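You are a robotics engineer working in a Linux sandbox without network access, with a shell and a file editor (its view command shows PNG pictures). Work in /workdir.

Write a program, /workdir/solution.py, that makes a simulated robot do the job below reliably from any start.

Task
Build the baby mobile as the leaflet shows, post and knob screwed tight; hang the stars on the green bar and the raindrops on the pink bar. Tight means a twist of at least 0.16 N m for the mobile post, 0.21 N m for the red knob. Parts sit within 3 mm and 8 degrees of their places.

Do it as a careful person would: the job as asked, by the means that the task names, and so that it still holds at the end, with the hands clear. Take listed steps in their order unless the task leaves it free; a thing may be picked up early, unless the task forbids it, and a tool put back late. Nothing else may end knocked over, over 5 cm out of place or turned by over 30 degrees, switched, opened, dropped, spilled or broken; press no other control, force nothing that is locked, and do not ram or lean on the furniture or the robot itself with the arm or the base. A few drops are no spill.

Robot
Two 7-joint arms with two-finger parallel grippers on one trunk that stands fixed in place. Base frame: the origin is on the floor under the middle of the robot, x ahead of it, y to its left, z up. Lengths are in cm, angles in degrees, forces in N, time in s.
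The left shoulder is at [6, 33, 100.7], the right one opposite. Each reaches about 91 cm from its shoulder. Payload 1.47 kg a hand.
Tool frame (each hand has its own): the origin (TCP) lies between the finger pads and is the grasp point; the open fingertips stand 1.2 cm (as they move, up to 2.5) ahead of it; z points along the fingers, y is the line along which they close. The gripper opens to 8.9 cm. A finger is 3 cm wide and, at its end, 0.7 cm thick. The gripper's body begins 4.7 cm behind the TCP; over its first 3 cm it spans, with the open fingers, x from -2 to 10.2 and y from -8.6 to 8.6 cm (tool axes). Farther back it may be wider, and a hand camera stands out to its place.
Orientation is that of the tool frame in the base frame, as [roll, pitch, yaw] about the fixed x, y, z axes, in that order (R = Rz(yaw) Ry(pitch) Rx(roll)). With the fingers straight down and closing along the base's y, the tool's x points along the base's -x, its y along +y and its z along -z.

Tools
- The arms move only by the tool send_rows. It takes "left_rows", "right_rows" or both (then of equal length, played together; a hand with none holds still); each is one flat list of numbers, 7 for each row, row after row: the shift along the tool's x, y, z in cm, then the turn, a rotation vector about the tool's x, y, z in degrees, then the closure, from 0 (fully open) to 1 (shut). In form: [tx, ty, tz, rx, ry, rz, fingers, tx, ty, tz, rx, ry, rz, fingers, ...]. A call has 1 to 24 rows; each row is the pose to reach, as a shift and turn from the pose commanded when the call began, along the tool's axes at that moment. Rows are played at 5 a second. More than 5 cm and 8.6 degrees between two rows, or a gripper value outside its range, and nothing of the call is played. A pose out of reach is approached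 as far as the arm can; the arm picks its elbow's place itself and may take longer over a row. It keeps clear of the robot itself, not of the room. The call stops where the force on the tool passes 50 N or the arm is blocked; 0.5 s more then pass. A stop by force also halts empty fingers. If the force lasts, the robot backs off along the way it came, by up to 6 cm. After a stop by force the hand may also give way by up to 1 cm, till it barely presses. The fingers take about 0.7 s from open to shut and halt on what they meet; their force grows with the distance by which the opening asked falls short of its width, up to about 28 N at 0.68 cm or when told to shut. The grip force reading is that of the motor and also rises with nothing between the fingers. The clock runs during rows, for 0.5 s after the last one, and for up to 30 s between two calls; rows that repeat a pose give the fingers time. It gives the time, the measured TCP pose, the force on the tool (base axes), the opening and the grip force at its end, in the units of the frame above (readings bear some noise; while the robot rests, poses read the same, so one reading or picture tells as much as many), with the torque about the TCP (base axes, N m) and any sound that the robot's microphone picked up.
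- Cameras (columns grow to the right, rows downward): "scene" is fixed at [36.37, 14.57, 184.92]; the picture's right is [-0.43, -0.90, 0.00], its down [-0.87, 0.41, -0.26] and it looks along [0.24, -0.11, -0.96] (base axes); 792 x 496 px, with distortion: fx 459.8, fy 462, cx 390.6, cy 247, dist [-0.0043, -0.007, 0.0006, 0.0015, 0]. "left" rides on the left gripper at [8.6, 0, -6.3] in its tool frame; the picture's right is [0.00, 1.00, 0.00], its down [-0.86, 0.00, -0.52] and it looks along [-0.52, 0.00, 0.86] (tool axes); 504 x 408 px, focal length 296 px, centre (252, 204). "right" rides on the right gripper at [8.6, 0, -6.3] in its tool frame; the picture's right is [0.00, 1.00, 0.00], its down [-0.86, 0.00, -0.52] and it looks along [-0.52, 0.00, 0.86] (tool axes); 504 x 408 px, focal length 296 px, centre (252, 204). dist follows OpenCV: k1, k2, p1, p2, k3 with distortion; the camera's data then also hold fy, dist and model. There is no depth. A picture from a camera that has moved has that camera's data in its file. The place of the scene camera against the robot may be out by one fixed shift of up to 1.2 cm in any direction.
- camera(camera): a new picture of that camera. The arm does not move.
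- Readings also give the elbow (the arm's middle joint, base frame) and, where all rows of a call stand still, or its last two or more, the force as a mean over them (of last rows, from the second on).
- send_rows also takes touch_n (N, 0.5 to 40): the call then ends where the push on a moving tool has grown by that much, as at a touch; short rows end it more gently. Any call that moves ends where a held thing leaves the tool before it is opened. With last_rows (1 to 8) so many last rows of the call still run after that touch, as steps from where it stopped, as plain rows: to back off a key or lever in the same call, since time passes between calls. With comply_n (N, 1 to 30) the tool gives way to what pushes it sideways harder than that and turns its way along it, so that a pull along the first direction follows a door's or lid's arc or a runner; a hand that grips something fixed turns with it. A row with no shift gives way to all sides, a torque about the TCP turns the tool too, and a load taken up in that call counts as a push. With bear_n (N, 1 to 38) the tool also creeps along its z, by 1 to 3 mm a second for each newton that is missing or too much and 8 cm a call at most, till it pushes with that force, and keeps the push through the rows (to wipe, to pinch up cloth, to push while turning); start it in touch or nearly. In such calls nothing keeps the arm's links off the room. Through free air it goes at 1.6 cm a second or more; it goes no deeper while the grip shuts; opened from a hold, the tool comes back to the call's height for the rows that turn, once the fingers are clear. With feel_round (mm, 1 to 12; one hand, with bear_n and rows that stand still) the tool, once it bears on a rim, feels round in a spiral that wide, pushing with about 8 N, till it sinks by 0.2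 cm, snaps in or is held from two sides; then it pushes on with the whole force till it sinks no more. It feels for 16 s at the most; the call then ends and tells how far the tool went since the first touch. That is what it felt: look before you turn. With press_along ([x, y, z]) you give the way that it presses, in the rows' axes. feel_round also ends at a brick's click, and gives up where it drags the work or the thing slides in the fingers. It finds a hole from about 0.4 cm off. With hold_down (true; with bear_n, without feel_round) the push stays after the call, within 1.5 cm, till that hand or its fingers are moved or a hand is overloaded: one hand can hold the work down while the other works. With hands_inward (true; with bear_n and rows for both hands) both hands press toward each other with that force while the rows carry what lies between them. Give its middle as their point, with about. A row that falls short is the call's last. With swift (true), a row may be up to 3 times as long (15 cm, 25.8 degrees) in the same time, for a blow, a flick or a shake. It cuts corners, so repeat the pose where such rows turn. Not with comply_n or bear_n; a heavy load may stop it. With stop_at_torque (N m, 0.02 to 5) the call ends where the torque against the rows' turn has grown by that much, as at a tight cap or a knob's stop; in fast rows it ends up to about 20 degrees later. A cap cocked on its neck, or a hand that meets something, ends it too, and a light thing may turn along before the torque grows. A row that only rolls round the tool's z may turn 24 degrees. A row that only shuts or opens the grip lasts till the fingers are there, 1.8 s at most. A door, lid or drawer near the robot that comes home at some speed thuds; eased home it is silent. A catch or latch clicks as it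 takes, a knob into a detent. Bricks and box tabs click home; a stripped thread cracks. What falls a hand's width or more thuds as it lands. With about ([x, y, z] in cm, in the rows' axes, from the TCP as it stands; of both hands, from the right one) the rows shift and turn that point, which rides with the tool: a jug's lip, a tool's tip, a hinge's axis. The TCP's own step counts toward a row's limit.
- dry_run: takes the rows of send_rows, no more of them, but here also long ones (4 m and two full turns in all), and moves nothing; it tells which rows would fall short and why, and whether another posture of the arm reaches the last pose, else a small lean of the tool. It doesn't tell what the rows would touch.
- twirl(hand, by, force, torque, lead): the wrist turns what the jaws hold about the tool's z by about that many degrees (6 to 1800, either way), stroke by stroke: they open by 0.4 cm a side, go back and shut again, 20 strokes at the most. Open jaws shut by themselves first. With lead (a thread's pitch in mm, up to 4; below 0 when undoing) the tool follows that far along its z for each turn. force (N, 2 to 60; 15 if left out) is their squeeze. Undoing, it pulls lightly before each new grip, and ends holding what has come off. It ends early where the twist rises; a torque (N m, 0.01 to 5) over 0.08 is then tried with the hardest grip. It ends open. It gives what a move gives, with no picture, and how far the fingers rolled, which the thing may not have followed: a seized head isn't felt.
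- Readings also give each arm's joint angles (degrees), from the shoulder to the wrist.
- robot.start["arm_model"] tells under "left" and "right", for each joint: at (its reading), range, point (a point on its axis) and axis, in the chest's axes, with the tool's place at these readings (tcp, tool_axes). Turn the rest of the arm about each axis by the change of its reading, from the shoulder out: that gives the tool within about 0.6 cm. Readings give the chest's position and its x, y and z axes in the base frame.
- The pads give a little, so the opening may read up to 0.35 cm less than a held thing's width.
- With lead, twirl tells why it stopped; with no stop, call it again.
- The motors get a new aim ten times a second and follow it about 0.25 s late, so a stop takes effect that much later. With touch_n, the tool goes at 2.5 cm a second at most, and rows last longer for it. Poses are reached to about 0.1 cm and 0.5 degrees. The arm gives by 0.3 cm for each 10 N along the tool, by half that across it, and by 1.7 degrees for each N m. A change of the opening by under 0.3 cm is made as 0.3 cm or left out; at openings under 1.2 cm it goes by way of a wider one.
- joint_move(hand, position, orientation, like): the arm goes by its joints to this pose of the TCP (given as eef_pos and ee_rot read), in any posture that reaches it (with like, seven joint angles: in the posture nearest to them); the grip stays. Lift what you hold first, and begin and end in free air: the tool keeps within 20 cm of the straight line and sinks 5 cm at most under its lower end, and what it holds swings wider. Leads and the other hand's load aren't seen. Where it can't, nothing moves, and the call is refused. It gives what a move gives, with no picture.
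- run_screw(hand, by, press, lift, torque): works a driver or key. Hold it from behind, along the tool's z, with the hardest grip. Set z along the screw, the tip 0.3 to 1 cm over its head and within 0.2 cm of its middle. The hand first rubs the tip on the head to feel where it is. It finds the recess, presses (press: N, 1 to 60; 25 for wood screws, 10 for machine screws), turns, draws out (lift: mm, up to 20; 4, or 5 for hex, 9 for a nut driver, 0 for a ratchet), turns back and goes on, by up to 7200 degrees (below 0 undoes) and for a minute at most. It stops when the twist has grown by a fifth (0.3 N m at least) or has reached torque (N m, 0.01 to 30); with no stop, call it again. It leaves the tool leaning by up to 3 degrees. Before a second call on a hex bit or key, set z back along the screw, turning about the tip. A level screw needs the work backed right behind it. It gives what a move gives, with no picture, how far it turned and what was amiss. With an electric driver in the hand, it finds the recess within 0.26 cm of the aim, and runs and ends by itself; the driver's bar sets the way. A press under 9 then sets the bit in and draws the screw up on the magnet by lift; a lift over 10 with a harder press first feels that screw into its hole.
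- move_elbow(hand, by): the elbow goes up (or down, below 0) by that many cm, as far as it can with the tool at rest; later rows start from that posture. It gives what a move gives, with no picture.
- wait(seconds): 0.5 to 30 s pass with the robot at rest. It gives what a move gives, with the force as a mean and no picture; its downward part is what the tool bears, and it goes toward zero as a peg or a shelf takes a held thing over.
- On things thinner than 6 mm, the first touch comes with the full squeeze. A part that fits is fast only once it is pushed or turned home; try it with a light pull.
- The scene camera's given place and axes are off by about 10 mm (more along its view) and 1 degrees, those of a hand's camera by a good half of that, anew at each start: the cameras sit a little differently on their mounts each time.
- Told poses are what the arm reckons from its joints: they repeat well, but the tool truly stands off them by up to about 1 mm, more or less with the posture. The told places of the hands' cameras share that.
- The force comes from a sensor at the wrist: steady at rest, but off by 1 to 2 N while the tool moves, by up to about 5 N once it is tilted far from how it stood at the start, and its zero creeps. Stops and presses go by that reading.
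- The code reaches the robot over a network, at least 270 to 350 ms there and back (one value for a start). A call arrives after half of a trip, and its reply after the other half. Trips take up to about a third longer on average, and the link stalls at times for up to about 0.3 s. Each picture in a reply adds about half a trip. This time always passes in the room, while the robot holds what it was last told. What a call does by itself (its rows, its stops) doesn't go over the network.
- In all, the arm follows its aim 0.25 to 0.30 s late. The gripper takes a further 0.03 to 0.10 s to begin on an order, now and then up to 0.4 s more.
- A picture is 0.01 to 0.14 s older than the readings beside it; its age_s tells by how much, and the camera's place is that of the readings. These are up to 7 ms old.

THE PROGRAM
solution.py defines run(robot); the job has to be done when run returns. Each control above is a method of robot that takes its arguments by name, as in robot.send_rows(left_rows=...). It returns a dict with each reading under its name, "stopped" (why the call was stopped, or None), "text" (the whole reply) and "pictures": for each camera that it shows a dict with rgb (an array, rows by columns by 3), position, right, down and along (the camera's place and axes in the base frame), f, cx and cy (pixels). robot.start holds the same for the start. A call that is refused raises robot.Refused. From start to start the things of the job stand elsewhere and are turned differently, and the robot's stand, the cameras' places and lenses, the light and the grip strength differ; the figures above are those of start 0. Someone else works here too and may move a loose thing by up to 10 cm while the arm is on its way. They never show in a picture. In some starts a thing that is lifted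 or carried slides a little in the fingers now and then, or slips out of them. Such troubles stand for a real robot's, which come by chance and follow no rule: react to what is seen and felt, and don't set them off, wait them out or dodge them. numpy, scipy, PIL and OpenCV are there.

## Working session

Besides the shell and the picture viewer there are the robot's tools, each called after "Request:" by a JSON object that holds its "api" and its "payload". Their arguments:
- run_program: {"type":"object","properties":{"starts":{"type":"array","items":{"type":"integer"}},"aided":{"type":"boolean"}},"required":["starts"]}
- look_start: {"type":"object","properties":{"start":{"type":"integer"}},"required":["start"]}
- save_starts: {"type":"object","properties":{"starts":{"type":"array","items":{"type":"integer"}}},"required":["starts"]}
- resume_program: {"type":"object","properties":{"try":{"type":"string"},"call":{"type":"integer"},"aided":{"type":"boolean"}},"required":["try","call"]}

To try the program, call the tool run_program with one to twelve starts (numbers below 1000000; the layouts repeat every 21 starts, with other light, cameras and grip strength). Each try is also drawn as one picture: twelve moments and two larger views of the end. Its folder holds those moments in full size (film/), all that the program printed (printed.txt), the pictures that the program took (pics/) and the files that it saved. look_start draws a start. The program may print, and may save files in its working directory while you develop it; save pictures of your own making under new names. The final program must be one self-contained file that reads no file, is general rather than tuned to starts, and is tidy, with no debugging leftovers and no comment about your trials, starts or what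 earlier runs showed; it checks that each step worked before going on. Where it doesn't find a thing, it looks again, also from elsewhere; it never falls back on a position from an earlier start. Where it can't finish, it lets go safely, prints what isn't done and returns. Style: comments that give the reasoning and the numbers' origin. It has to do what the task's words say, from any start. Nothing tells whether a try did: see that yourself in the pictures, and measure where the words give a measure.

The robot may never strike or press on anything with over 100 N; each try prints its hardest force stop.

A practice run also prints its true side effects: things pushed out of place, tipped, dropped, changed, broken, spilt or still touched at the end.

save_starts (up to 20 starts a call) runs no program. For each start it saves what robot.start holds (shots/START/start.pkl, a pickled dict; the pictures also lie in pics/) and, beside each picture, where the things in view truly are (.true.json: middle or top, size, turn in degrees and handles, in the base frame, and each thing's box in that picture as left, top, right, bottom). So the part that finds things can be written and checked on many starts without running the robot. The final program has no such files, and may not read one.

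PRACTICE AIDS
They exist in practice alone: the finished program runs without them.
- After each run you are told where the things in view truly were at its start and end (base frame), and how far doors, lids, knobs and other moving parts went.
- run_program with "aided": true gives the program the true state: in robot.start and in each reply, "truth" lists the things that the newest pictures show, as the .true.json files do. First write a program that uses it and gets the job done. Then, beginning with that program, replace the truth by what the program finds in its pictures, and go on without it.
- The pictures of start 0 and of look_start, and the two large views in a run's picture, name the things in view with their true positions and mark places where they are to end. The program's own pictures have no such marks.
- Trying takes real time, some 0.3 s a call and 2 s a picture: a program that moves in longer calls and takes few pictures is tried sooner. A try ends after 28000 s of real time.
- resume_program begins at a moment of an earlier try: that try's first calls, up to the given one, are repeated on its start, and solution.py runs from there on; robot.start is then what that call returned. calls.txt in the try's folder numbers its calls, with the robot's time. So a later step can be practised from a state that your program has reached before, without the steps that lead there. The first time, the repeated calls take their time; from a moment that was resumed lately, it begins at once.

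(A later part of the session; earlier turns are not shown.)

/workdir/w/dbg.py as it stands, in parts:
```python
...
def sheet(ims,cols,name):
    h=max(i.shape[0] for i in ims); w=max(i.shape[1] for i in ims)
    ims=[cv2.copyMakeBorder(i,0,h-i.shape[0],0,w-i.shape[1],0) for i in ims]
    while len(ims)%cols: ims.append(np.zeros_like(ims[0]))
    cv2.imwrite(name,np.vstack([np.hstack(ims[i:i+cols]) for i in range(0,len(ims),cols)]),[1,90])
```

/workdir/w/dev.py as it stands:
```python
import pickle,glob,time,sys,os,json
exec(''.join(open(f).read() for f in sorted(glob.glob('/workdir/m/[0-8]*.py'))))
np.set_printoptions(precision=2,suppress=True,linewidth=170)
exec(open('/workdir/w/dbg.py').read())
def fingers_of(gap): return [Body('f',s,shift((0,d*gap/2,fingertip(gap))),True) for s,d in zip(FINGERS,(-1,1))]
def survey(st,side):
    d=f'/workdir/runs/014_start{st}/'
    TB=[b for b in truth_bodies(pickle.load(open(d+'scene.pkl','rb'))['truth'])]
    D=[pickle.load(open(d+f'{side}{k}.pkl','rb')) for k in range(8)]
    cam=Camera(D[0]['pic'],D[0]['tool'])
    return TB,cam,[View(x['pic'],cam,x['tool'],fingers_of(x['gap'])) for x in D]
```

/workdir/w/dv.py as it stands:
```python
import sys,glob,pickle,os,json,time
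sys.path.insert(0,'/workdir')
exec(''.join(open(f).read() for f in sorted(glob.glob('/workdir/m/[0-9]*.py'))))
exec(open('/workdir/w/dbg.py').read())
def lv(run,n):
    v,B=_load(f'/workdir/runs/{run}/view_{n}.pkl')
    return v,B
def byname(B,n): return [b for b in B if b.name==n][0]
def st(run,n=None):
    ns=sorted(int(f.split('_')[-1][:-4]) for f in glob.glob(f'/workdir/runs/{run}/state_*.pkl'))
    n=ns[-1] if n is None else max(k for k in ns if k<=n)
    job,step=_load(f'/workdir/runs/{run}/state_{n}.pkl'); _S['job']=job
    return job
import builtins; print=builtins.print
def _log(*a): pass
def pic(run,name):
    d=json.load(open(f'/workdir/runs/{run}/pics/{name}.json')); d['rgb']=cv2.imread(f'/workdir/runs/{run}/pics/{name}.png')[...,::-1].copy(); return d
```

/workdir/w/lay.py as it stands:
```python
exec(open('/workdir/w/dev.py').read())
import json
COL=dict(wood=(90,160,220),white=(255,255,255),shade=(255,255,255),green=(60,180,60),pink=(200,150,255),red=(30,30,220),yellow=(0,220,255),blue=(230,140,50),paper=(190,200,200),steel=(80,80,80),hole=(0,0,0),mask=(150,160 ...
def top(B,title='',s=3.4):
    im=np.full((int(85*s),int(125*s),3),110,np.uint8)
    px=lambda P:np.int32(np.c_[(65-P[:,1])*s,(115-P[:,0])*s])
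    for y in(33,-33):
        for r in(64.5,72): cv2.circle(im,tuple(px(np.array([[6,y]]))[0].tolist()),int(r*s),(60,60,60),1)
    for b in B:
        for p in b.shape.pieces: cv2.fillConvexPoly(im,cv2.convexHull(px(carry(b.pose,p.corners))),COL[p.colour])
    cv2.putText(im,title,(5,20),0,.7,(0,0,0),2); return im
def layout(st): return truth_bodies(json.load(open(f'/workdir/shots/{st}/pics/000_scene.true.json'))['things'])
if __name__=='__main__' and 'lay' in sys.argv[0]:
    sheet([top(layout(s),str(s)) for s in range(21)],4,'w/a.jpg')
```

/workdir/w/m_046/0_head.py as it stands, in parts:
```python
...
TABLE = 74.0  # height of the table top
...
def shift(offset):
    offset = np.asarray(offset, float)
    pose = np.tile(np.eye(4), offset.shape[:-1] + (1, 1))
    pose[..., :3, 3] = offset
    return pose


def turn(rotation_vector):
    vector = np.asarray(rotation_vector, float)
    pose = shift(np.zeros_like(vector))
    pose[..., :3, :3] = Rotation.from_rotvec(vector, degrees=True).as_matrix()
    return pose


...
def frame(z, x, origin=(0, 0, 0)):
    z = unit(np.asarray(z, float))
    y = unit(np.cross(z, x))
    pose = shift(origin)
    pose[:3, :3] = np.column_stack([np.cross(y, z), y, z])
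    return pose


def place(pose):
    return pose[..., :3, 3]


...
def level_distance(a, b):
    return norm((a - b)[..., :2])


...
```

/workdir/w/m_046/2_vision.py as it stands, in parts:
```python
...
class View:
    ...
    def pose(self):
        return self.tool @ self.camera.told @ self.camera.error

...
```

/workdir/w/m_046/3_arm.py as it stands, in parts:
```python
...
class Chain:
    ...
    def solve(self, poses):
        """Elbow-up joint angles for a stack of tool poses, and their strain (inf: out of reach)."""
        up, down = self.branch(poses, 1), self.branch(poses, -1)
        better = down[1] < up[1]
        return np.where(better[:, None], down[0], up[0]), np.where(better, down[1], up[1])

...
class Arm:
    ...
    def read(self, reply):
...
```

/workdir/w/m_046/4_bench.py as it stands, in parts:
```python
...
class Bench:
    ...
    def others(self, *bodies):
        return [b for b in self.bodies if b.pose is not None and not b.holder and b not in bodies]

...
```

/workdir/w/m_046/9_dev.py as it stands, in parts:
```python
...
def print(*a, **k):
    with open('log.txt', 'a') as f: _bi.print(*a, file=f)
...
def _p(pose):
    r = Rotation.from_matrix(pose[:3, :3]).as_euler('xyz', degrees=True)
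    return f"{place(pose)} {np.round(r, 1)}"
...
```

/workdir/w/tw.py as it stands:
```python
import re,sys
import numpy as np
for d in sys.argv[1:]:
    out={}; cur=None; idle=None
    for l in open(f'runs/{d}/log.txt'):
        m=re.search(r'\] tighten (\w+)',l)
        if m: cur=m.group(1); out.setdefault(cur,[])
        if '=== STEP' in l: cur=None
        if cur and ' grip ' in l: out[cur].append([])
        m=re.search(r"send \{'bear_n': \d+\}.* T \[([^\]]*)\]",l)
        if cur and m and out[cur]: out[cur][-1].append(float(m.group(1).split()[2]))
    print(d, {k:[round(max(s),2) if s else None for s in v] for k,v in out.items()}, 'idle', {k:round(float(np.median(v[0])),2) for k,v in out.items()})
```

```bash
cd /workdir; python w/tw.py $(ls runs | grep ^046); sed -n 1,32p runs/046_start165/log.txt | cut -c1-200; cat > w/t7.py <<'E'
exec(open('/workdir/w/dv.py').read())
src=open('/workdir/w/lay.py').read().split('\n',1)[1].split('def layout')[0]; exec(src)
ims=[]
for r,n in (('046_start165',80),('046_start165',125),('046_start162',509)):
    j=st(r,n); ims.append(top(j.others(),str(n),4))
    for a in j.arms: print(r,n,a.side,_p(a.pose),a.joints,a.parked)
print(j.arms[0].chain.range)
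sheet(ims,3,'w/o.jpg')
E
OMP_NUM_THREADS=1 python w/t7.py; grep -n "no route" -B3 -A3 runs/046_start162/log.txt | tail -30 | cut -c1-200
```

```text
046_start161 {'post': [0.04, 0.03, 0.03, 0.03, 0.23], 'knob': [0.02, 0.02, 0.03, 0.01, 0.02, 0.02, 0.02, 0.28]} idle {'post': 0.03, 'knob': 0.02}
046_start162 {'post': [0.05, 0.05, 0.04, 0.04, 0.27]} idle {'post': 0.04}
046_start163 {'post': [0.04, 0.03, 0.04, 0.03, 0.22, 0.19, 0.21], 'knob': [0.02, 0.02, 0.02, 0.01, 0.02, 0.02, 0.01, 0.27]} idle {'post': 0.03, 'knob': 0.02}
046_start164 {'post': [0.05, 0.05, 0.05, 0.04, 0.27], 'knob': [0.03, 0.04, 0.04, 0.04, 0.03, 0.04, 0.04, 0.32]} idle {'post': 0.04, 'knob': 0.03}
046_start165 {} idle {}
046_start166 {'post': [0.03, 0.03, 0.04, 0.03, 0.24], 'knob': [0.03, 0.02, 0.01, 0.0, 0.02, 0.02, 0.02, 0.27, 0.29]} idle {'post': 0.03, 'knob': 0.01}
046_start167 {'post': [0.03, 0.04, 0.03, 0.03, 0.23], 'knob': [0.03, 0.03, 0.03, 0.03, 0.03, 0.04, 0.03, 0.3]} idle {'post': 0.03, 'knob': 0.03}
046_start168 {'post': [0.04, 0.04, 0.04, 0.05, 0.05, 0.25], 'knob': [0.03, 0.03, 0.03, 0.03, 0.03, 0.03, 0.04, 0.3]} idle {'post': 0.04, 'knob': 0.03}
046_start169 {'post': [0.04, 0.05, 0.06, 0.06, 0.26], 'knob': [0.04, 0.03, 0.03, 0.03, 0.03, 0.03, 0.03, 0.28]} idle {'post': 0.04, 'knob': 0.03}
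046_start171 {'post': [0.04, 0.05, 0.04, 0.04, 0.25], 'knob': [0.04, 0.03, 0.04, 0.04, 0.04, 0.04, 0.04, 0.3]} idle {'post': 0.04, 'knob': 0.04}
046_start174 {'post': [0.03, 0.03, 0.04, 0.03, 0.22, 0.24], 'knob': [0.03, 0.03, 0.03, 0.03, 0.04, 0.03, 0.04, 0.27, 0.27, 0.27]} idle {'post': 0.03, 'knob': 0.03}
046_start176 {'post': [0.04, 0.04, 0.03, 0.04, 0.27], 'knob': [0.02, 0.02, 0.02, 0.01, 0.02, 0.01, 0.03, 0.28]} idle {'post': 0.03, 'knob': 0.01}
[0 0s] === STEP 0 survey 
[52 111s]   believe foot True sup 0.94 n 442 [63.86  2.04 73.99] [0.9 0.4 0.8]  
[52 111s]   believe green bar True sup 0.98 n 958 [51.56 25.4  74.86] [ -0.1   0.  -90. ]  
[52 111s]   believe pink bar True sup 0.97 n 792 [58.43 31.28 74.89] [  0.1  -0.2 -99.4]  
[52 111s]   believe post True sup 0.97 n 189 [83.55 19.02 76.28] [180.   86.6 115.4]  
[52 111s]   believe star True sup 0.77 n 526 [ 57.02 -13.39  75.74] [ 1.2 -3.6 10. ]  
[52 111s]   believe star True sup 0.86 n 188 [ 80.45 -24.52  75.51] [  0.3   1.  -36.9]  
[52 111s]   believe raindrop True sup 0.80 n 404 [ 61.49 -21.91  75.64] [ 0.9 -2.8  6.8]  
[52 111s]   believe raindrop True sup 0.88 n 340 [ 77.43 -10.48  75.47] [-2.   3.4  3.5]  
[52 111s]   believe knob True sup 0.95 n 86 [76.54 17.69 75.38] [-0.  0. -4.]  
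[52 111s]   believe drum True sup 0.93 n 378 [68.13 32.75 75.45] [ 0.2 -0.3  1.7]  
Done: looking round.
[52 111s] === STEP 1 find_rest 
Done: finding the parts.
[52 111s] === STEP 2 place_foot 
[52 111s] slide_foot 
[52 111s] take left foot 
[60 159s]   believe foot True sup 0.97 n 207 [63.83  2.16 73.96] [0.1 0.  0.2]  
[63 163s]   believe foot True sup 0.98 n 415 [63.82  2.17 73.98] [ 0.1  0.  -0.6]  
[69 173s]   grip left True 0.75/0.8 27.9 [63.76  2.23 79.13] [179.9   0.  -30.6] F [0.6 0.3 0.1]
[77 185s]   believe foot True sup 0.98 n 205 [59.4   2.8  73.99] [-0.   0.1  0.2]  
Done: placing the foot.
[77 185s] === STEP 3 make_room 
Done: making room.
[77 185s] === STEP 4 screw post 0.16
[77 185s] start_thread post
[77 185s] move_aside post 
[77 185s] take left post 
[81 211s]   believe post True sup 0.96 n 193 [83.41 19.09 76.31] [-179.9   86.4  115.6]  
[84 215s]   believe post True sup 0.97 n 393 [83.39 19.07 76.35] [-179.7   86.5  115.9]  
[90 225s]   grip left True 2.49/2.5 27.9 [84.43 14.16 78.  ] [149.4   9.5 108.1] F [ 0.   0.5 -0.5]
[93 229s] set_down left 
046_start165 80 left [58.98  3.11 84.05] [179.8   0.1 -30.6] [ 14.4  35.6  18.8  90.6 -12.9  56.1   6.6] False
046_start165 80 right [ 32.97 -56.02 103.63] [180.    0.  -38.6] [-41.3 -24.2   0.7 129.    0.3  75.2  -2.2] True
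046_start165 125 left [ 78.39  32.36 110.83] [144.1 -18.6  54.6] [-14.6  22.9  16.9  81.8   2.9  37.2  45.6] False
046_start165 125 right [ 32.97 -56.02 103.63] [180.    0.  -38.6] [-41.3 -24.2   0.7 129.    0.3  75.2  -2.2] True
046_start162 509 left [62.25 38.22 88.71] [178.2  43.7  59.9] [-175.4  -60.4  130.2   56.5   63.1  117.7   27.9] False
046_start162 509 right [ 32.94 -56.01 103.69] [179.9  -0.1 -38.7] [-41.6 -24.3   1.  129.    0.3  75.2  -2.1] True
[[-175.  175.]
 [-116.  118.]
 [-175.  175.]
 [  -3.  181.]
 [-175.  175.]
 [ -95.  178.]
 [-175.  175.]]
437-[531 1352s] TROUBLE the left arm has no free way < travel < park < clear
438-Trying again: the left arm has no free way.
439-[531 1352s] withdraw left
440-[531 1352s] withdraw right
441-[531 1352s] === STEP 9 clear 
442:[531 1352s]   no route [ 33.   56.  103.7] [180.    0.   38.7]
443-[531 1352s]    slow route 14
444-[531 1352s] TROUBLE the left arm has no free way < travel < park < clear
445-Trying again: the left arm has no free way.
446-[531 1352s] withdraw left
447-[531 1352s] withdraw right
448-[531 1352s] === STEP 9 clear 
449:[531 1352s]   no route [ 33.   56.  103.7] [180.    0.   38.7]
450-[531 1352s]    slow route 14
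451-[531 1352s] TROUBLE the left arm has no free way < travel < park < clear
452-Trying again: the left arm has no free way.
453-[531 1352s] withdraw left
454-[531 1352s] withdraw right
455-[531 1352s] === STEP 9 clear 
456:[531 1352s]   no route [ 33.   56.  103.7] [180.    0.   38.7]
457-[531 1352s]    slow route 15
458-[531 1352s] TROUBLE the left arm has no free way < travel < park < clear
459-Trying again: the left arm has no free way.
460-[531 1352s] withdraw left
461-[531 1352s] withdraw right
462-[531 1352s] === STEP 9 clear 
463:[531 1352s]   no route [ 33.   56.  103.7] [180.    0.   38.7]
464-[531 1352s]    slow route 16
465-[531 1352s] TROUBLE the left arm has no free way < travel < park < clear
466-Trying again: the left arm has no free way.
```

View /workdir/w/o.jpg

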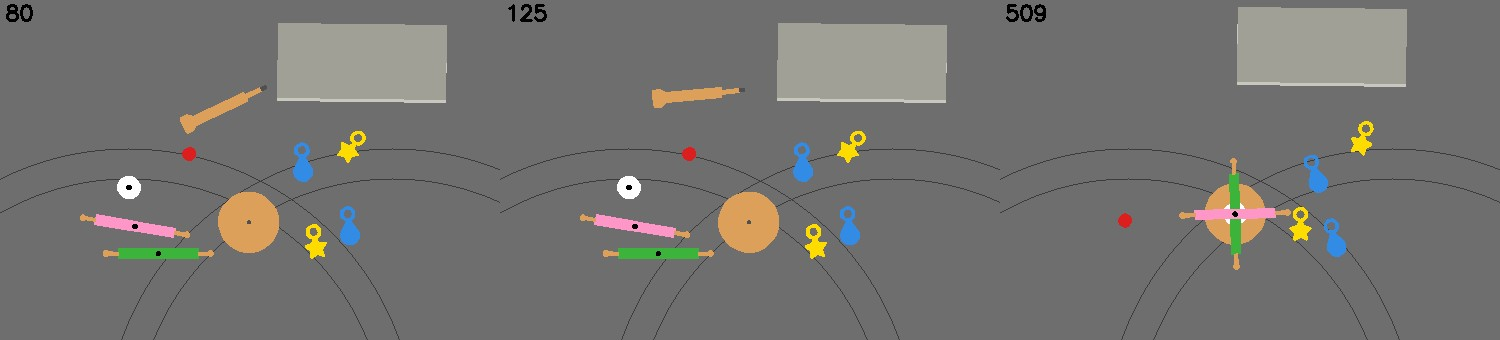

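View /workdir/runs/046_start162/film.png

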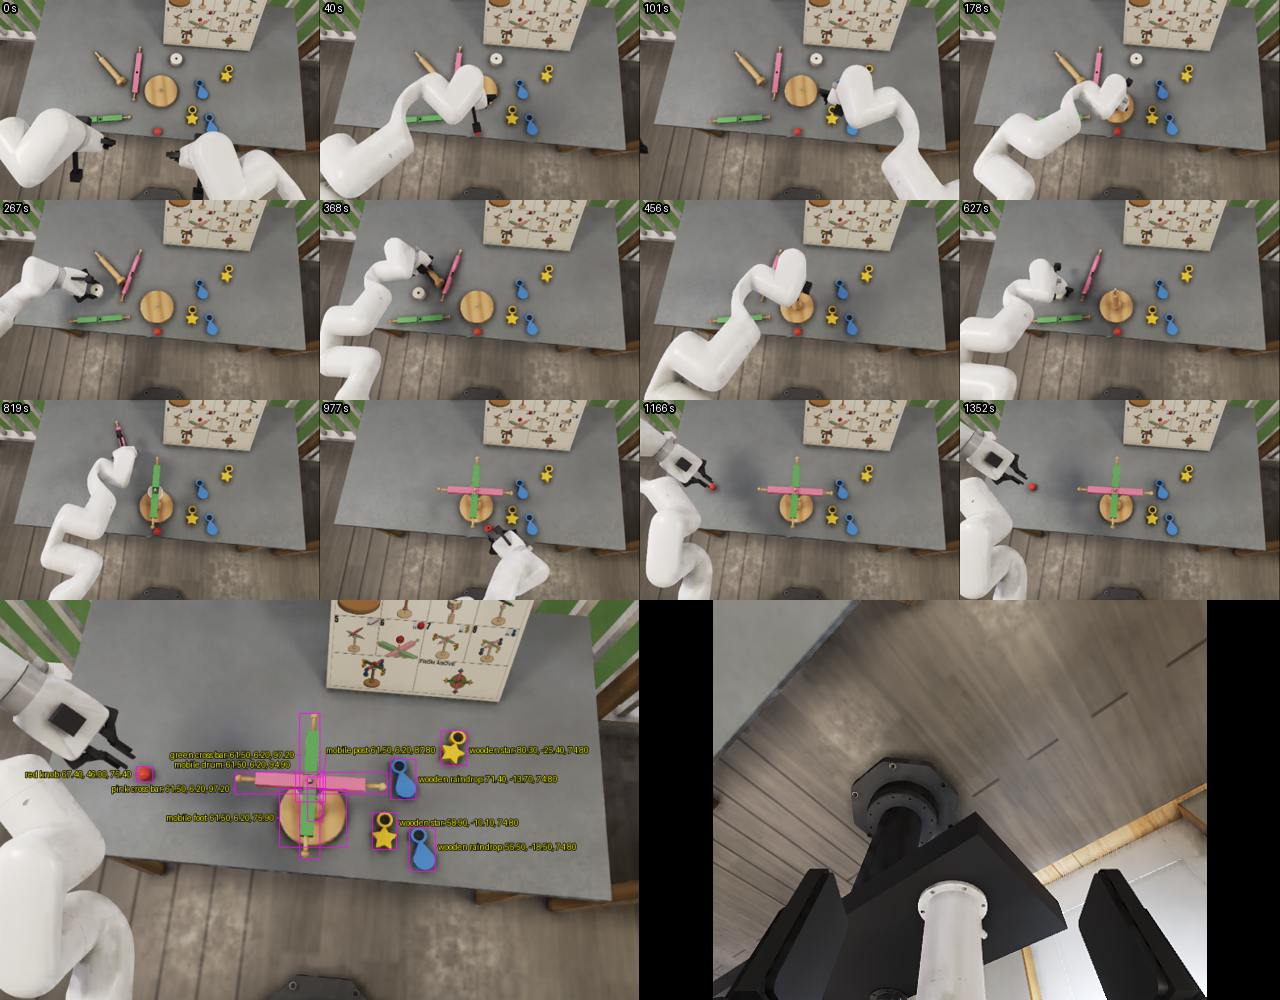

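```bash
cd /workdir; cat > w/t7.py <<'E'
exec(open('/workdir/w/dv.py').read())
for n in (452,473,509):
    j=st('046_start162',n); a=j.arms[0]; print(n,_p(a.pose),a.joints,a.chain.solve(a.pose[None]))
j=st('046_start165',125); a=j.arms[0]; c=a.chain
print(c.lengths,c.wrist_side,c.wrist_back,c.shoulder)
for lean in (0,20,30,43,50,55,60,65,70,80):
    for roll in (0,90,180):
        d=np.arange(60,110,0.5); t=frame(X*np.sin(np.radians(lean))-Z*np.cos(np.radians(lean)),X+Z)@turn(roll*Z)
        poses=shift(np.outer(d,X)+c.shoulder*(X+Y)+(TABLE+3)*Z-2.44*t[:3,2])@t
        s=c.solve(poses)[1]; ok=np.isfinite(s)
        print(lean,roll,d[ok].max() if ok.any() else None,end=' | ')
    print()
print(j.post.pose, level_distance(place(j.post.pose),c.shoulder))
E
OMP_NUM_THREADS=1 python w/t7.py; sed -n '473,510p' runs/046_start162/calls.txt | tr '\n' ';'; grep -c move_elbow runs/046*/calls.txt;  grep -c joint_move runs/046*/calls.txt
```

```text
452 [ 61.25  14.94 103.93] [179.8 -30.  -88.2] [ -6.1  15.5  15.6  91.7  27.1  69.8 -88.1] (array([[  7.25,  15.08,  -0.  ,  91.35,  31.41,  71.52, -90.65]]), array([0.25]))
473 [45.39  1.7  84.55] [180.  -59.9  30.6] [ 42.9  24.   18.7 121.8 -76.   72.  142.7] (array([[ 59.95,  22.87,  -0.  , 122.11, -71.2 ,  66.05, 141.12]]), array([1.03]))
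509 [62.25 38.22 88.71] [178.2  43.7  59.9] [-175.4  -60.4  130.2   56.5   63.1  117.7   27.9] (array([[-18.28,  50.73,  -0.  ,  59.75,  29.55, 102.2 ,  40.07]]), array([0.13]))
[29.76 35.12] 7.5926353936052 24.679263259898164 [  5.99  33.   100.69]
0 0 72.0 | 0 90 72.0 | 0 180 None | 
20 0 80.5 | 20 90 80.5 | 20 180 None | 
30 0 84.5 | 30 90 84.5 | 30 180 None | 
43 0 87.5 | 43 90 87.5 | 43 180 None | 
50 0 89.0 | 50 90 89.0 | 50 180 None | 
55 0 89.0 | 55 90 89.0 | 55 180 None | 
60 0 82.5 | 60 90 82.5 | 60 180 None | 
65 0 89.0 | 65 90 89.0 | 65 180 None | 
70 0 88.5 | 70 90 88.5 | 70 180 None | 
80 0 86.5 | 80 90 86.5 | 80 180 None | 
[[-0.01  0.99  0.1  90.23]
 [ 0.06  0.1  -0.99 26.54]
 [-1.   -0.   -0.06 76.29]
 [ 0.    0.    0.    1.  ]] 84.48438545999593
473 915.8 s send_rows;474 921.3 s send_rows;475 923.1 s move_elbow;476 924.3 s joint_move;477 924.7 s camera;478 929.5 s send_rows;479 930.7 s move_elbow;480 932.0 s wait;481 932.4 s camera;482 937.8 s send_rows;483 939.0 s move_elbow;484 940.3 s wait;485 940.6 s camera;486 956.8 s send_rows;487 962.4 s send_rows;488 963.8 s joint_move;489 969.0 s send_rows;490 970.9 s move_elbow;491 972.3 s wait;492 972.6 s camera;493 976.9 s send_rows;494 978.2 s move_elbow;495 979.5 s wait;496 979.8 s camera;497 981.2 s send_rows;498 984.1 s send_rows;499 985.2 s send_rows;500 986.3 s send_rows;501 987.4 s send_rows;502 988.6 s send_rows;503 990.0 s wait;504 990.4 s camera;505 992.2 s send_rows;506 998.6 s send_rows;507 1000.7 s send_rows;508 1001.9 s send_rows;509 1005.1 s send_rows;510 1021.6 s send_rows;runs/046_start161/calls.txt:51
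runs/046_start162/calls.txt:12
runs/046_start163/calls.txt:19
runs/046_start164/calls.txt:36
runs/046_start165/calls.txt:10
runs/046_start166/calls.txt:27
runs/046_start167/calls.txt:22
runs/046_start168/calls.txt:17
runs/046_start169/calls.txt:16
runs/046_start171/calls.txt:15
runs/046_start174/calls.txt:12
runs/046_start176/calls.txt:25
runs/046_start161/calls.txt:27
runs/046_start162/calls.txt:8
runs/046_start163/calls.txt:9
runs/046_start164/calls.txt:18
runs/046_start165/calls.txt:10
runs/046_start166/calls.txt:15
runs/046_start167/calls.txt:11
runs/046_start168/calls.txt:11
runs/046_start169/calls.txt:9
runs/046_start171/calls.txt:14
runs/046_start174/calls.txt:11
runs/046_start176/calls.txt:16
```

```bash
cd /workdir; ls; wc -l m/*.py; df -h . | tail -1; cat m/0_head.py m/1_parts.py
```

```text
m
mk.sh
pics
runs
shots
solution.py
start0
w
   121 m/0_head.py
   280 m/1_parts.py
   433 m/2_vision.py
   360 m/3_arm.py
   237 m/4_bench.py
   389 m/5_handle.py
   545 m/6_job.py
   130 m/9_dev.py
  2495 total
/dev/vda        252G   38G   44G  47% /
"""Builds the baby mobile: foot, post, drum, green bar, pink bar, knob, stars, raindrops.

Every part has a solid model. Its outline is fitted to the edges in the pictures, on the table,
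in the fingers and on the mobile. A small planner chooses arm, grip and path from those poses.
Each step looks, acts and checks; one that did not work is begun again from a fresh look.

Units are cm, degrees, N and N m. A pose is a 4 x 4 matrix; most functions also take stacks.
"""
import contextlib
import copy
import functools
import itertools
from collections import namedtuple

import cv2
import numpy as np
from scipy.spatial import ConvexHull, cKDTree
from scipy.spatial.transform import Rotation

TABLE = 74.0  # height of the table top
X, Y, Z = np.eye(3)


class Trouble(Exception):
    """An attempt did not work; its step may be begun again from a fresh look."""


# ---------------------------------------------------------------- geometry

def norm(v):
    return np.linalg.norm(v, axis=-1)


def unit(v):
    return v / np.maximum(norm(v), 1e-9)[..., None]


def ramp(value, zero, one):
    return np.clip((value - zero) / (one - zero), 0, 1)


def wrap(angle, period=360):
    return (angle + period / 2) % period - period / 2


def shift(offset):
    offset = np.asarray(offset, float)
    pose = np.tile(np.eye(4), offset.shape[:-1] + (1, 1))
    pose[..., :3, 3] = offset
    return pose


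def turn(rotation_vector):
    vector = np.asarray(rotation_vector, float)
    pose = shift(np.zeros_like(vector))
    pose[..., :3, :3] = Rotation.from_rotvec(vector, degrees=True).as_matrix()
    return pose


def turns(axis, angles):
    return turn(np.outer(angles, axis))


def swing(pose, point, rotation_vector):
    """The pose after a turn about a point, both in the outer frame."""
    return shift(point) @ turn(rotation_vector) @ shift(-point) @ pose


def frame(z, x, origin=(0, 0, 0)):
    z = unit(np.asarray(z, float))
    y = unit(np.cross(z, x))
    pose = shift(origin)
    pose[:3, :3] = np.column_stack([np.cross(y, z), y, z])
    return pose


def place(pose):
    return pose[..., :3, 3]


def rotation_vector(pose):
    return Rotation.from_matrix(pose[..., :3, :3]).as_rotvec(degrees=True)


def carry(pose, points):
    """Points of the pose's own frame, in the outer frame."""
    return points @ np.swapaxes(pose[..., :3, :3], -1, -2) + place(pose)[..., None, :]


def heading(v):
    return np.degrees(np.arctan2(v[..., 1], v[..., 0]))


def toward(angle):
    return np.array([np.cos(np.radians(angle)), np.sin(np.radians(angle)), 0])


def angle_between(a, b):
    return np.degrees(np.arccos(np.clip(np.sum(unit(a) * unit(b), -1), -1, 1)))


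def thin(points, cell):
    """Indices of one point for each grid cell."""
    return np.unique(np.floor(points / cell).astype(int), axis=0, return_index=True)[1]


def grid(reach, cell):
    """Points of a level square grid round the origin."""
    steps = np.arange(-reach, reach, cell)
    return np.stack(np.meshgrid(steps, steps, [0.0]), -1).reshape(-1, 3)


def level_distance(a, b):
    return norm((a - b)[..., :2])


inverse = np.linalg.inv


def alike(a, b, distance, angle):
    return norm(place(a) - place(b)) < distance and norm(rotation_vector(a @ inverse(b))) < angle


# ---------------------------------------------------------------- solid models

class Piece:
    """A convex solid of one colour, with sample points along its edges and on its faces."""

    def __init__(self, colour, corners):
        corners = np.asarray(corners, float)
        hull = ConvexHull(corners)
        self.colour, self.corners = colour, corners
        self.centre = corners.mean(0)
        self.radius = norm(corners - self.centre).max()
        self.planes = hull.equations[thin(hull.equations + 5e-5, 1e-4)]
        edges, skin = [], []
        for i, (triangle, neighbours) in enumerate(zip(hull.simplices, hull.neighbors)):
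            for k, j in enumerate(neighbours):
                if i < j and hull.equations[i, :3] @ hull.equations[j, :3] < 0.99999:
                    a, b = corners[np.delete(triangle, k)]
                    count = int(norm(b - a) / 0.25) + 1
                    rest = np.r_[unit(b - a), self.centre, hull.equations[i], hull.equations[j]]
                    points = a + np.outer((np.arange(count) + 0.5) / count, b - a)
                    edges.append(np.c_[points, np.tile(rest, (count, 1))])
            a, b, c = corners[triangle]
            u, v = np.meshgrid(*(np.linspace(0, 1, int(norm(side) / 0.5) + 2)
                                 for side in (b - a, c - a)))
            inside = u + v <= 1
            skin.append(a + np.outer(u[inside], b - a) + np.outer(v[inside], c - a))
        self.edges = np.vstack(edges)  # point, direction, piece's centre, the two faces' planes
        self.skin = np.vstack(skin)


def box(colour, xs, ys, zs):
    return Piece(colour, list(itertools.product(xs, ys, zs)))


def lathe(colour, profile, axis=Z, sides=24):
    """A round piece from (radius, position along the axis) pairs."""
    spokes = carry(turns(axis, np.arange(sides) * 360 / sides), Y[None])[:, 0]
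    return Piece(colour, np.vstack([r * spokes + h * axis for r, h in profile]))


def hole(radius, height):
    """The mouth of a hole, drawn as a thin disc on its face."""
    return lathe('hole', [(radius, height - 0.01), (radius, height + 0.01)])


# A place to grip: the pads close along the axis, and the fingertips reach past the point by an
# overlap between least and most. The planner prefers grips of low cost.
Grip = namedtuple('Grip', 'point axis width least most cost')
SAME, SPINS = np.eye(4)[None], turns(Z, range(0, 360, 15))


class Shape:
    """A kind of part.

    rests: turns that lay it on a stable side, those that suit the job better first.
    twins: turns that leave it as it was.
    """

    def __init__(self, colour, pieces, rests=SAME, twins=SAME, grips=()):
        self.colour, self.pieces, self.twins, self.grips = colour, pieces, twins, grips
        self.corners = np.vstack([p.corners for p in pieces])
        self.centre = (self.corners.min(0) + self.corners.max(0)) / 2
        self.radius = norm(self.corners - self.centre).max()
        self.edges = np.vstack([p.edges for p in pieces])
        self.edge_colours = np.concatenate([[p.colour] * len(p.edges) for p in pieces])
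        skin = np.vstack([p.skin for p in pieces])
        self.skin = skin[thin(skin, 0.5)]
        rests = np.array(rests) @ shift(-self.centre)
        self.rests = shift(np.outer(-carry(rests, self.corners)[..., 2].min(1), Z)) @ rests

    def distance(self, points):
        """How far the points are outside it: exact off its faces, a little short off its edges."""
        return np.min([(points @ p.planes[:, :3].T + p.planes[:, 3]).max(-1) for p in self.pieces], 0)

    def plus(self, other, pose, colour=None):
        """This shape with another one added to it."""
        added = [Piece(colour or p.colour, carry(pose, p.corners)) for p in other.pieces]
        return Shape(self.colour, self.pieces + added)

    def rolled(self, pose):
        """The pose, and those that look the same but have another side up, about 30 degrees apart."""
        poses = pose @ self.twins
        return poses[thin(poses[:, 2, :3] + 0.25, 0.5)]

    def rest_of(self, pose):
        """The number of the rest that is nearest to this pose."""
        ups = (pose @ self.twins)[:, 2, :3]
        return int((ups @ self.rests[:, 2, :3].T).max(0).argmax())


def cross_bar(colour, notch):
    """A bar along x; its half-depth notch is on top (notch = 1) or underneath (-1)."""
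    def block(xs, zs):  # with its long edges rounded
        return Piece(colour, [*itertools.product(xs, (-1.2, 1.2), np.multiply(zs, 0.88)),
                              *itertools.product(xs, (-1.12, 1.12), zs)])

    pieces = [block((-1.225, 1.225), (0, -0.8 * notch)), hole(0.55, 0), hole(0.55, -0.8 * notch)]
    bead = [(0.43, 12.53), (0.7, 12.88), (0.71, 13.36), (0.3, 13.8)]
    for end in (-1, 1):
        pieces += [block((1.225 * end, 10 * end), (-0.8, 0.8)), lathe('wood', bead, X * end, 12),
                   lathe('wood', [(0.43, 10), (0.43, 12.6)], X * end, 12)]
    # 3.4 cm off the middle the fingers clear the other bar and leave the hole in view.
    grips = [Grip(X * x, axis, width, -0.1, 0.9, x / 3 - 1) for x in (3.4, 5.8, 8.3)
             for axis, width in ((Y, 2.4), (Z, 1.6))]
    return Shape(colour, pieces, turns(X, (0, 90, 180)), turns(Z, (0, 180)), grips)


def ornament(colour, polygons, middle, edge_rests, body_grips=()):
    """An ornament cut from 1.6 cm board: its ring round the z axis, its body toward -x."""
    ring = [[r * toward(b) for r in (1.15, 1.8) for b in (a, a + 15)] for a in range(0, 360, 15)]
    pieces = [Piece(colour, [corner + z * Z for corner in polygon for z in (-0.8, 0.8)])
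              for polygon in ring + polygons]
    rests = [np.eye(4)] + [frame(-toward(a), Z).T for a in edge_rests]
    grips = [Grip(0 * X, toward(90 + a), 3.6, -0.1, 0.9, abs(a) / 40) for a in range(-45, 46, 15)]
    grips += [Grip(middle, Z, 1.6, 0, 1.2, 1), *body_grips]
    return Shape(colour, pieces, rests, turns(X, (0, 180)), grips)


def star():
    middle = -4.17 * X
    arm = ((0, 0), (1.6, -36), (2.78, -3.5), (2.78, 3.5), (1.6, 36))
    arms = [[middle + r * toward(a + b) for r, b in arm] for a in range(0, 360, 72)]
    # Its points are farther apart than a pad is wide, so the body's edge gives no firm grip.
    return ornament('yellow', arms, middle, (180, 108))


def raindrop():
    middle = -5.45 * X
    outline = [middle + 2.3 * toward(a) for a in range(60, 301, 10)]
    outline += [-1.65 * X + y * Y for y in (-0.5, 0.5)]
    grips = [Grip(middle, toward(90 + a), 4.6, -0.1, 0.9, 0.8) for a in (-15, 0, 15)]
    return ornament('blue', [outline], middle, (82,), grips)


# Outer sizes are those of the parts; the inner ones were measured in close pictures of them.
FOOT = Shape('wood', [lathe('wood', [(7.5, 0), (7.52, 2.0), (7.2, 2.4)], sides=64),
                      lathe('steel', [(0.4, 2.4), (0.4, 3.7)], sides=12)],
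             twins=SPINS, grips=[Grip(3.2 * Z, Y, 0.8, -0.25, 0.55, 0)])
# Lying, the post rests on its base and the end of its shaft. From above, the fingers only reach
# the shaft's last centimetre before the stud meets the palm.
POST = Shape('wood', [lathe('wood', [(2.2, 0), (2.2, 1.7), (1.25, 3.0)], sides=32),
                      lathe('wood', [(1.25, 3.0), (1.25, 17.0)]),
                      lathe('wood', [(0.5, 17.0), (0.5, 21.5)], sides=16),
                      lathe('steel', [(0.37, 21.5), (0.37, 22.8)], sides=12)],
             turns(Y, (0, 93.5)), SPINS,
             [Grip(Z * h, Y, 2.5, 0.35, 1.2, abs(h - 9) / 8) for h in (4.6, 7, 9.5, 12, 14.5)]
             + [Grip(Z * 16.45, Y, 2.5, 0.5, 0.55, 1.5), Grip(Z, Y, 4.4, 0.2, 1.2, 2)])
DRUM = Shape('white', [lathe('shade', [(2.8, -1.45), (2.8, 1.45)], sides=40),
                       *(lathe('white', [(2.8, z), (2.8, 0.98 * z)], sides=40) for z in (-1.5, 1.5)),
                       hole(0.55, 1.5), hole(0.55, -1.5)],
             turns(Y, (0, 90)), np.vstack([SPINS, turn(180 * Y) @ SPINS]),
             [Grip(0 * Z, Y, 5.6, -0.3, 0.9, 0)])
# The knob also lies still on either of its two bevels.
KNOB = Shape('red', [lathe('red', [(1.06, -1.4), (1.6, -0.82), (1.6, 0.68), (0.89, 1.4)])],
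             turns(Y, (0, 90, 180, 47, 134)), SPINS,
             [Grip(0 * Z, Y, 3.2, 0, 0.6, 0), Grip(0 * Z, Z, 2.8, 0.4, 1.0, 1)])
GREEN, PINK, STAR, RAINDROP = cross_bar('green', 1), cross_bar('pink', -1), star(), raindrop()
# The leaflet is a 42 cm sheet that leans back over its base; its lower edge is the x axis.
LEAN = np.tan(np.radians(30))
LEAFLET = Shape('paper', [Piece('paper', [(x, y + (z - 0.3) * LEAN, z) for x in (-21, 21)
                                          for y in (0, 0.1) for z in (0.3, 26.5)]),
                          box('mask', (-21, 21), (0.8, 19.3), (0, 0.1))])

# Where each part belongs in the foot's frame, from stacking their heights. The leaflet shows each
# ring midway between the bar's end and the bead; its middle hangs 0.72 cm under the peg's axis.
PLAY = 0.72
HUNG = turns(Z, (0, 180, 90, 270)) @ frame(X, Z, (11.26, 0, 23.2 - PLAY))
PLACES = {POST: [shift(2.4 * Z)], DRUM: [shift(20.9 * Z)], GREEN: [shift(23.2 * Z)],
          PINK: [shift(23.2 * Z) @ turn(90 * Z)], KNOB: [shift(25.4 * Z)],
          STAR: HUNG[:2], RAINDROP: HUNG[2:]}
# The room that the mobile takes up, whichever way its bars point.
ENVELOPE = Shape('mask', [lathe('mask', [(radius, low), (radius, high)])
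                          for radius, low, high in ((7.5, 0, 2.4), (2.2, 0, 26.8), (13.8, 22.4, 24))])


class Body:
    """A thing and where it is: in the base frame or, while it is held, in its tool's frame."""

    def __init__(self, name, shape, pose=None, holder=None):
        self.name, self.shape, self.pose, self.holder = name, shape, pose, holder
        self.sure = False  # whether a hand's camera has seen it there

    def at(self, pose):
        return Body(self.name, self.shape, pose, self.holder)

    def seen_from(self, view):
        """Its pose in the base frame at the time of that picture."""
        return view.tool @ self.pose if self.holder else self.pose

    @property
    def middle(self):
        return carry(self.pose, self.shape.centre[None])[0]

    @property
    def height(self):
        """Of its lowest point over the table."""
        return carry(self.pose, self.shape.corners)[:, 2].min() - TABLE

    def laid_flat(self):
        """As it would lie on the table, on the stable side that is nearest to its pose."""
        ups = (self.shape.rests[:, None] @ self.shape.twins)[..., 2, :3].reshape(-1, 3) @ self.pose[:3, :3].T
        up = ups[ups[:, 2].argmax()]
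        level = self.at(swing(self.pose, self.middle, unit(np.cross(up, Z)) * angle_between(up, Z)))
        return self.at(shift(-level.height * Z) @ level.pose)


# ---------------------------------------------------------------- the hand's own shape

OPEN = 8.88  # widest opening
PAD = 1.5    # half a finger's width


def fingertip(gap):
    """How far the fingertips stand ahead of the TCP: the linkage draws them back as it opens."""
    return np.interp(gap, (0, 1.3, 2.7, 4.5, 6.2, OPEN), (2.44, 2.51, 2.53, 2.39, 2.1, 1.26))


# Each finger as its camera sees it, from the pad's face and the tip; fitted to many pictures.
# Pieces of the colour 'mask' only hide things.
FINGERS = [Shape('black', [box('black', (-1.61, 1.61), (side * 0.055, side * 0.67), (-3.0, -0.44)),
                           box('black', (-1.39, 1.39), (side * -0.025, side * 0.055), (-5.5, -0.35)),
                           box('mask', (-1.3, 1.75), (side * 0.055, side * 1.0), (-6.5, -2.3)),
                           box('mask', (-1.0, 2.0), (side * 0.3, side * 4.5), (-8.0, -4.0))])
           for side in (-1, 1)]


def hand_balls(gap):
    """Balls (x, y, z, radius) in the tool frame that fill the hand at this opening."""
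    tip, balls = fingertip(gap), []
    knuckle = np.array([np.interp(gap, (1.8, OPEN), ends) for ends in ((4.6, 7.2), (-4.7, -6.8))])
    for side in (-1, 1):
        balls += [(x, side * (gap / 2 + y), tip, 0) for x in (-PAD, PAD) for y in (0, 0.7)]
        for xs, depths, r in (((-1.15, 0, 1.15), (0.35, 1.0), 0.35),
                              ((-0.85, 0.85), (1.7, 2.7, 3.7), 0.65)):
            balls += [(x, side * (gap / 2 + r), tip - d, r) for x in xs for d in depths]
        for y, z in np.linspace((gap / 2 + 1.6, tip - 5), knuckle, 3):
            balls.append((0, side * y, z, 1.5))
        balls += [(0, side * 2.8, -7.3, 2.6), (0, side * 1.6, -11.5, 3.8)]
    balls += [(0, 0, -7.3, 2.6), (-4.3, 0, -10.2, 2.5), (9.2, 0, -8.3, 2.1), (6.3, 0, -10.2, 1.5)]
    return np.array(balls + [(0, 0, z, 4.2) for z in (-16, -20, -24)])


class Holds(namedtuple('Holds', 'poses widths prices')):
    """Ways to hold a part: the tool's poses in the part's frame, and the widths between the pads."""

    def where(self, choice):
        return Holds(*(field[choice] for field in self))

    def dearer(self, extra):
        """With these prices added: the cheapest first, and those of infinite price left out."""
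        prices = self.prices + extra
        order = np.argsort(prices)[:np.isfinite(prices).sum()]
        return Holds(self.poses, self.widths, prices).where(order)

    @property
    def count(self):
        return len(self.prices)


@functools.cache
def holds_of(shape):
    """Each grip from every side, at several depths, in the pads' middle or toward their edges."""
    around = (turns(Y, range(0, 360, 15))[:, None] @ turns(Z, (0, 180))).reshape(-1, 4, 4)
    found = []
    for grip in shape.grips:
        facing = X if grip.axis @ Z else Z
        base = frame(facing, np.cross(grip.axis, facing), grip.point)
        balls = hand_balls(grip.width + 0.6)
        for overlap in np.arange(grip.most, grip.least - 0.01, -0.2):
            for aside in (0, -0.8, 0.8):
                poses = base @ around @ shift((aside, 0, overlap - fingertip(grip.width)))
                poses = poses[(shape.distance(carry(poses, balls[:, :3])) - balls[:, 3]).min(1) > 0.19]
                # A part's origin is its hole, which the camera should see.
                hidden = ramp(-place(inverse(poses))[:, 0], 1, 3)
                prices = grip.cost + 2 * (grip.most - overlap) + 0.8 * abs(aside) + hidden
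                found += [(twin @ poses, np.full(len(poses), grip.width), prices) for twin in shape.twins]
    holds = Holds(*map(np.concatenate, zip(*found)))
    return holds.where(thin(holds.poses.reshape(-1, 16) + 0.0123, 0.05))
```

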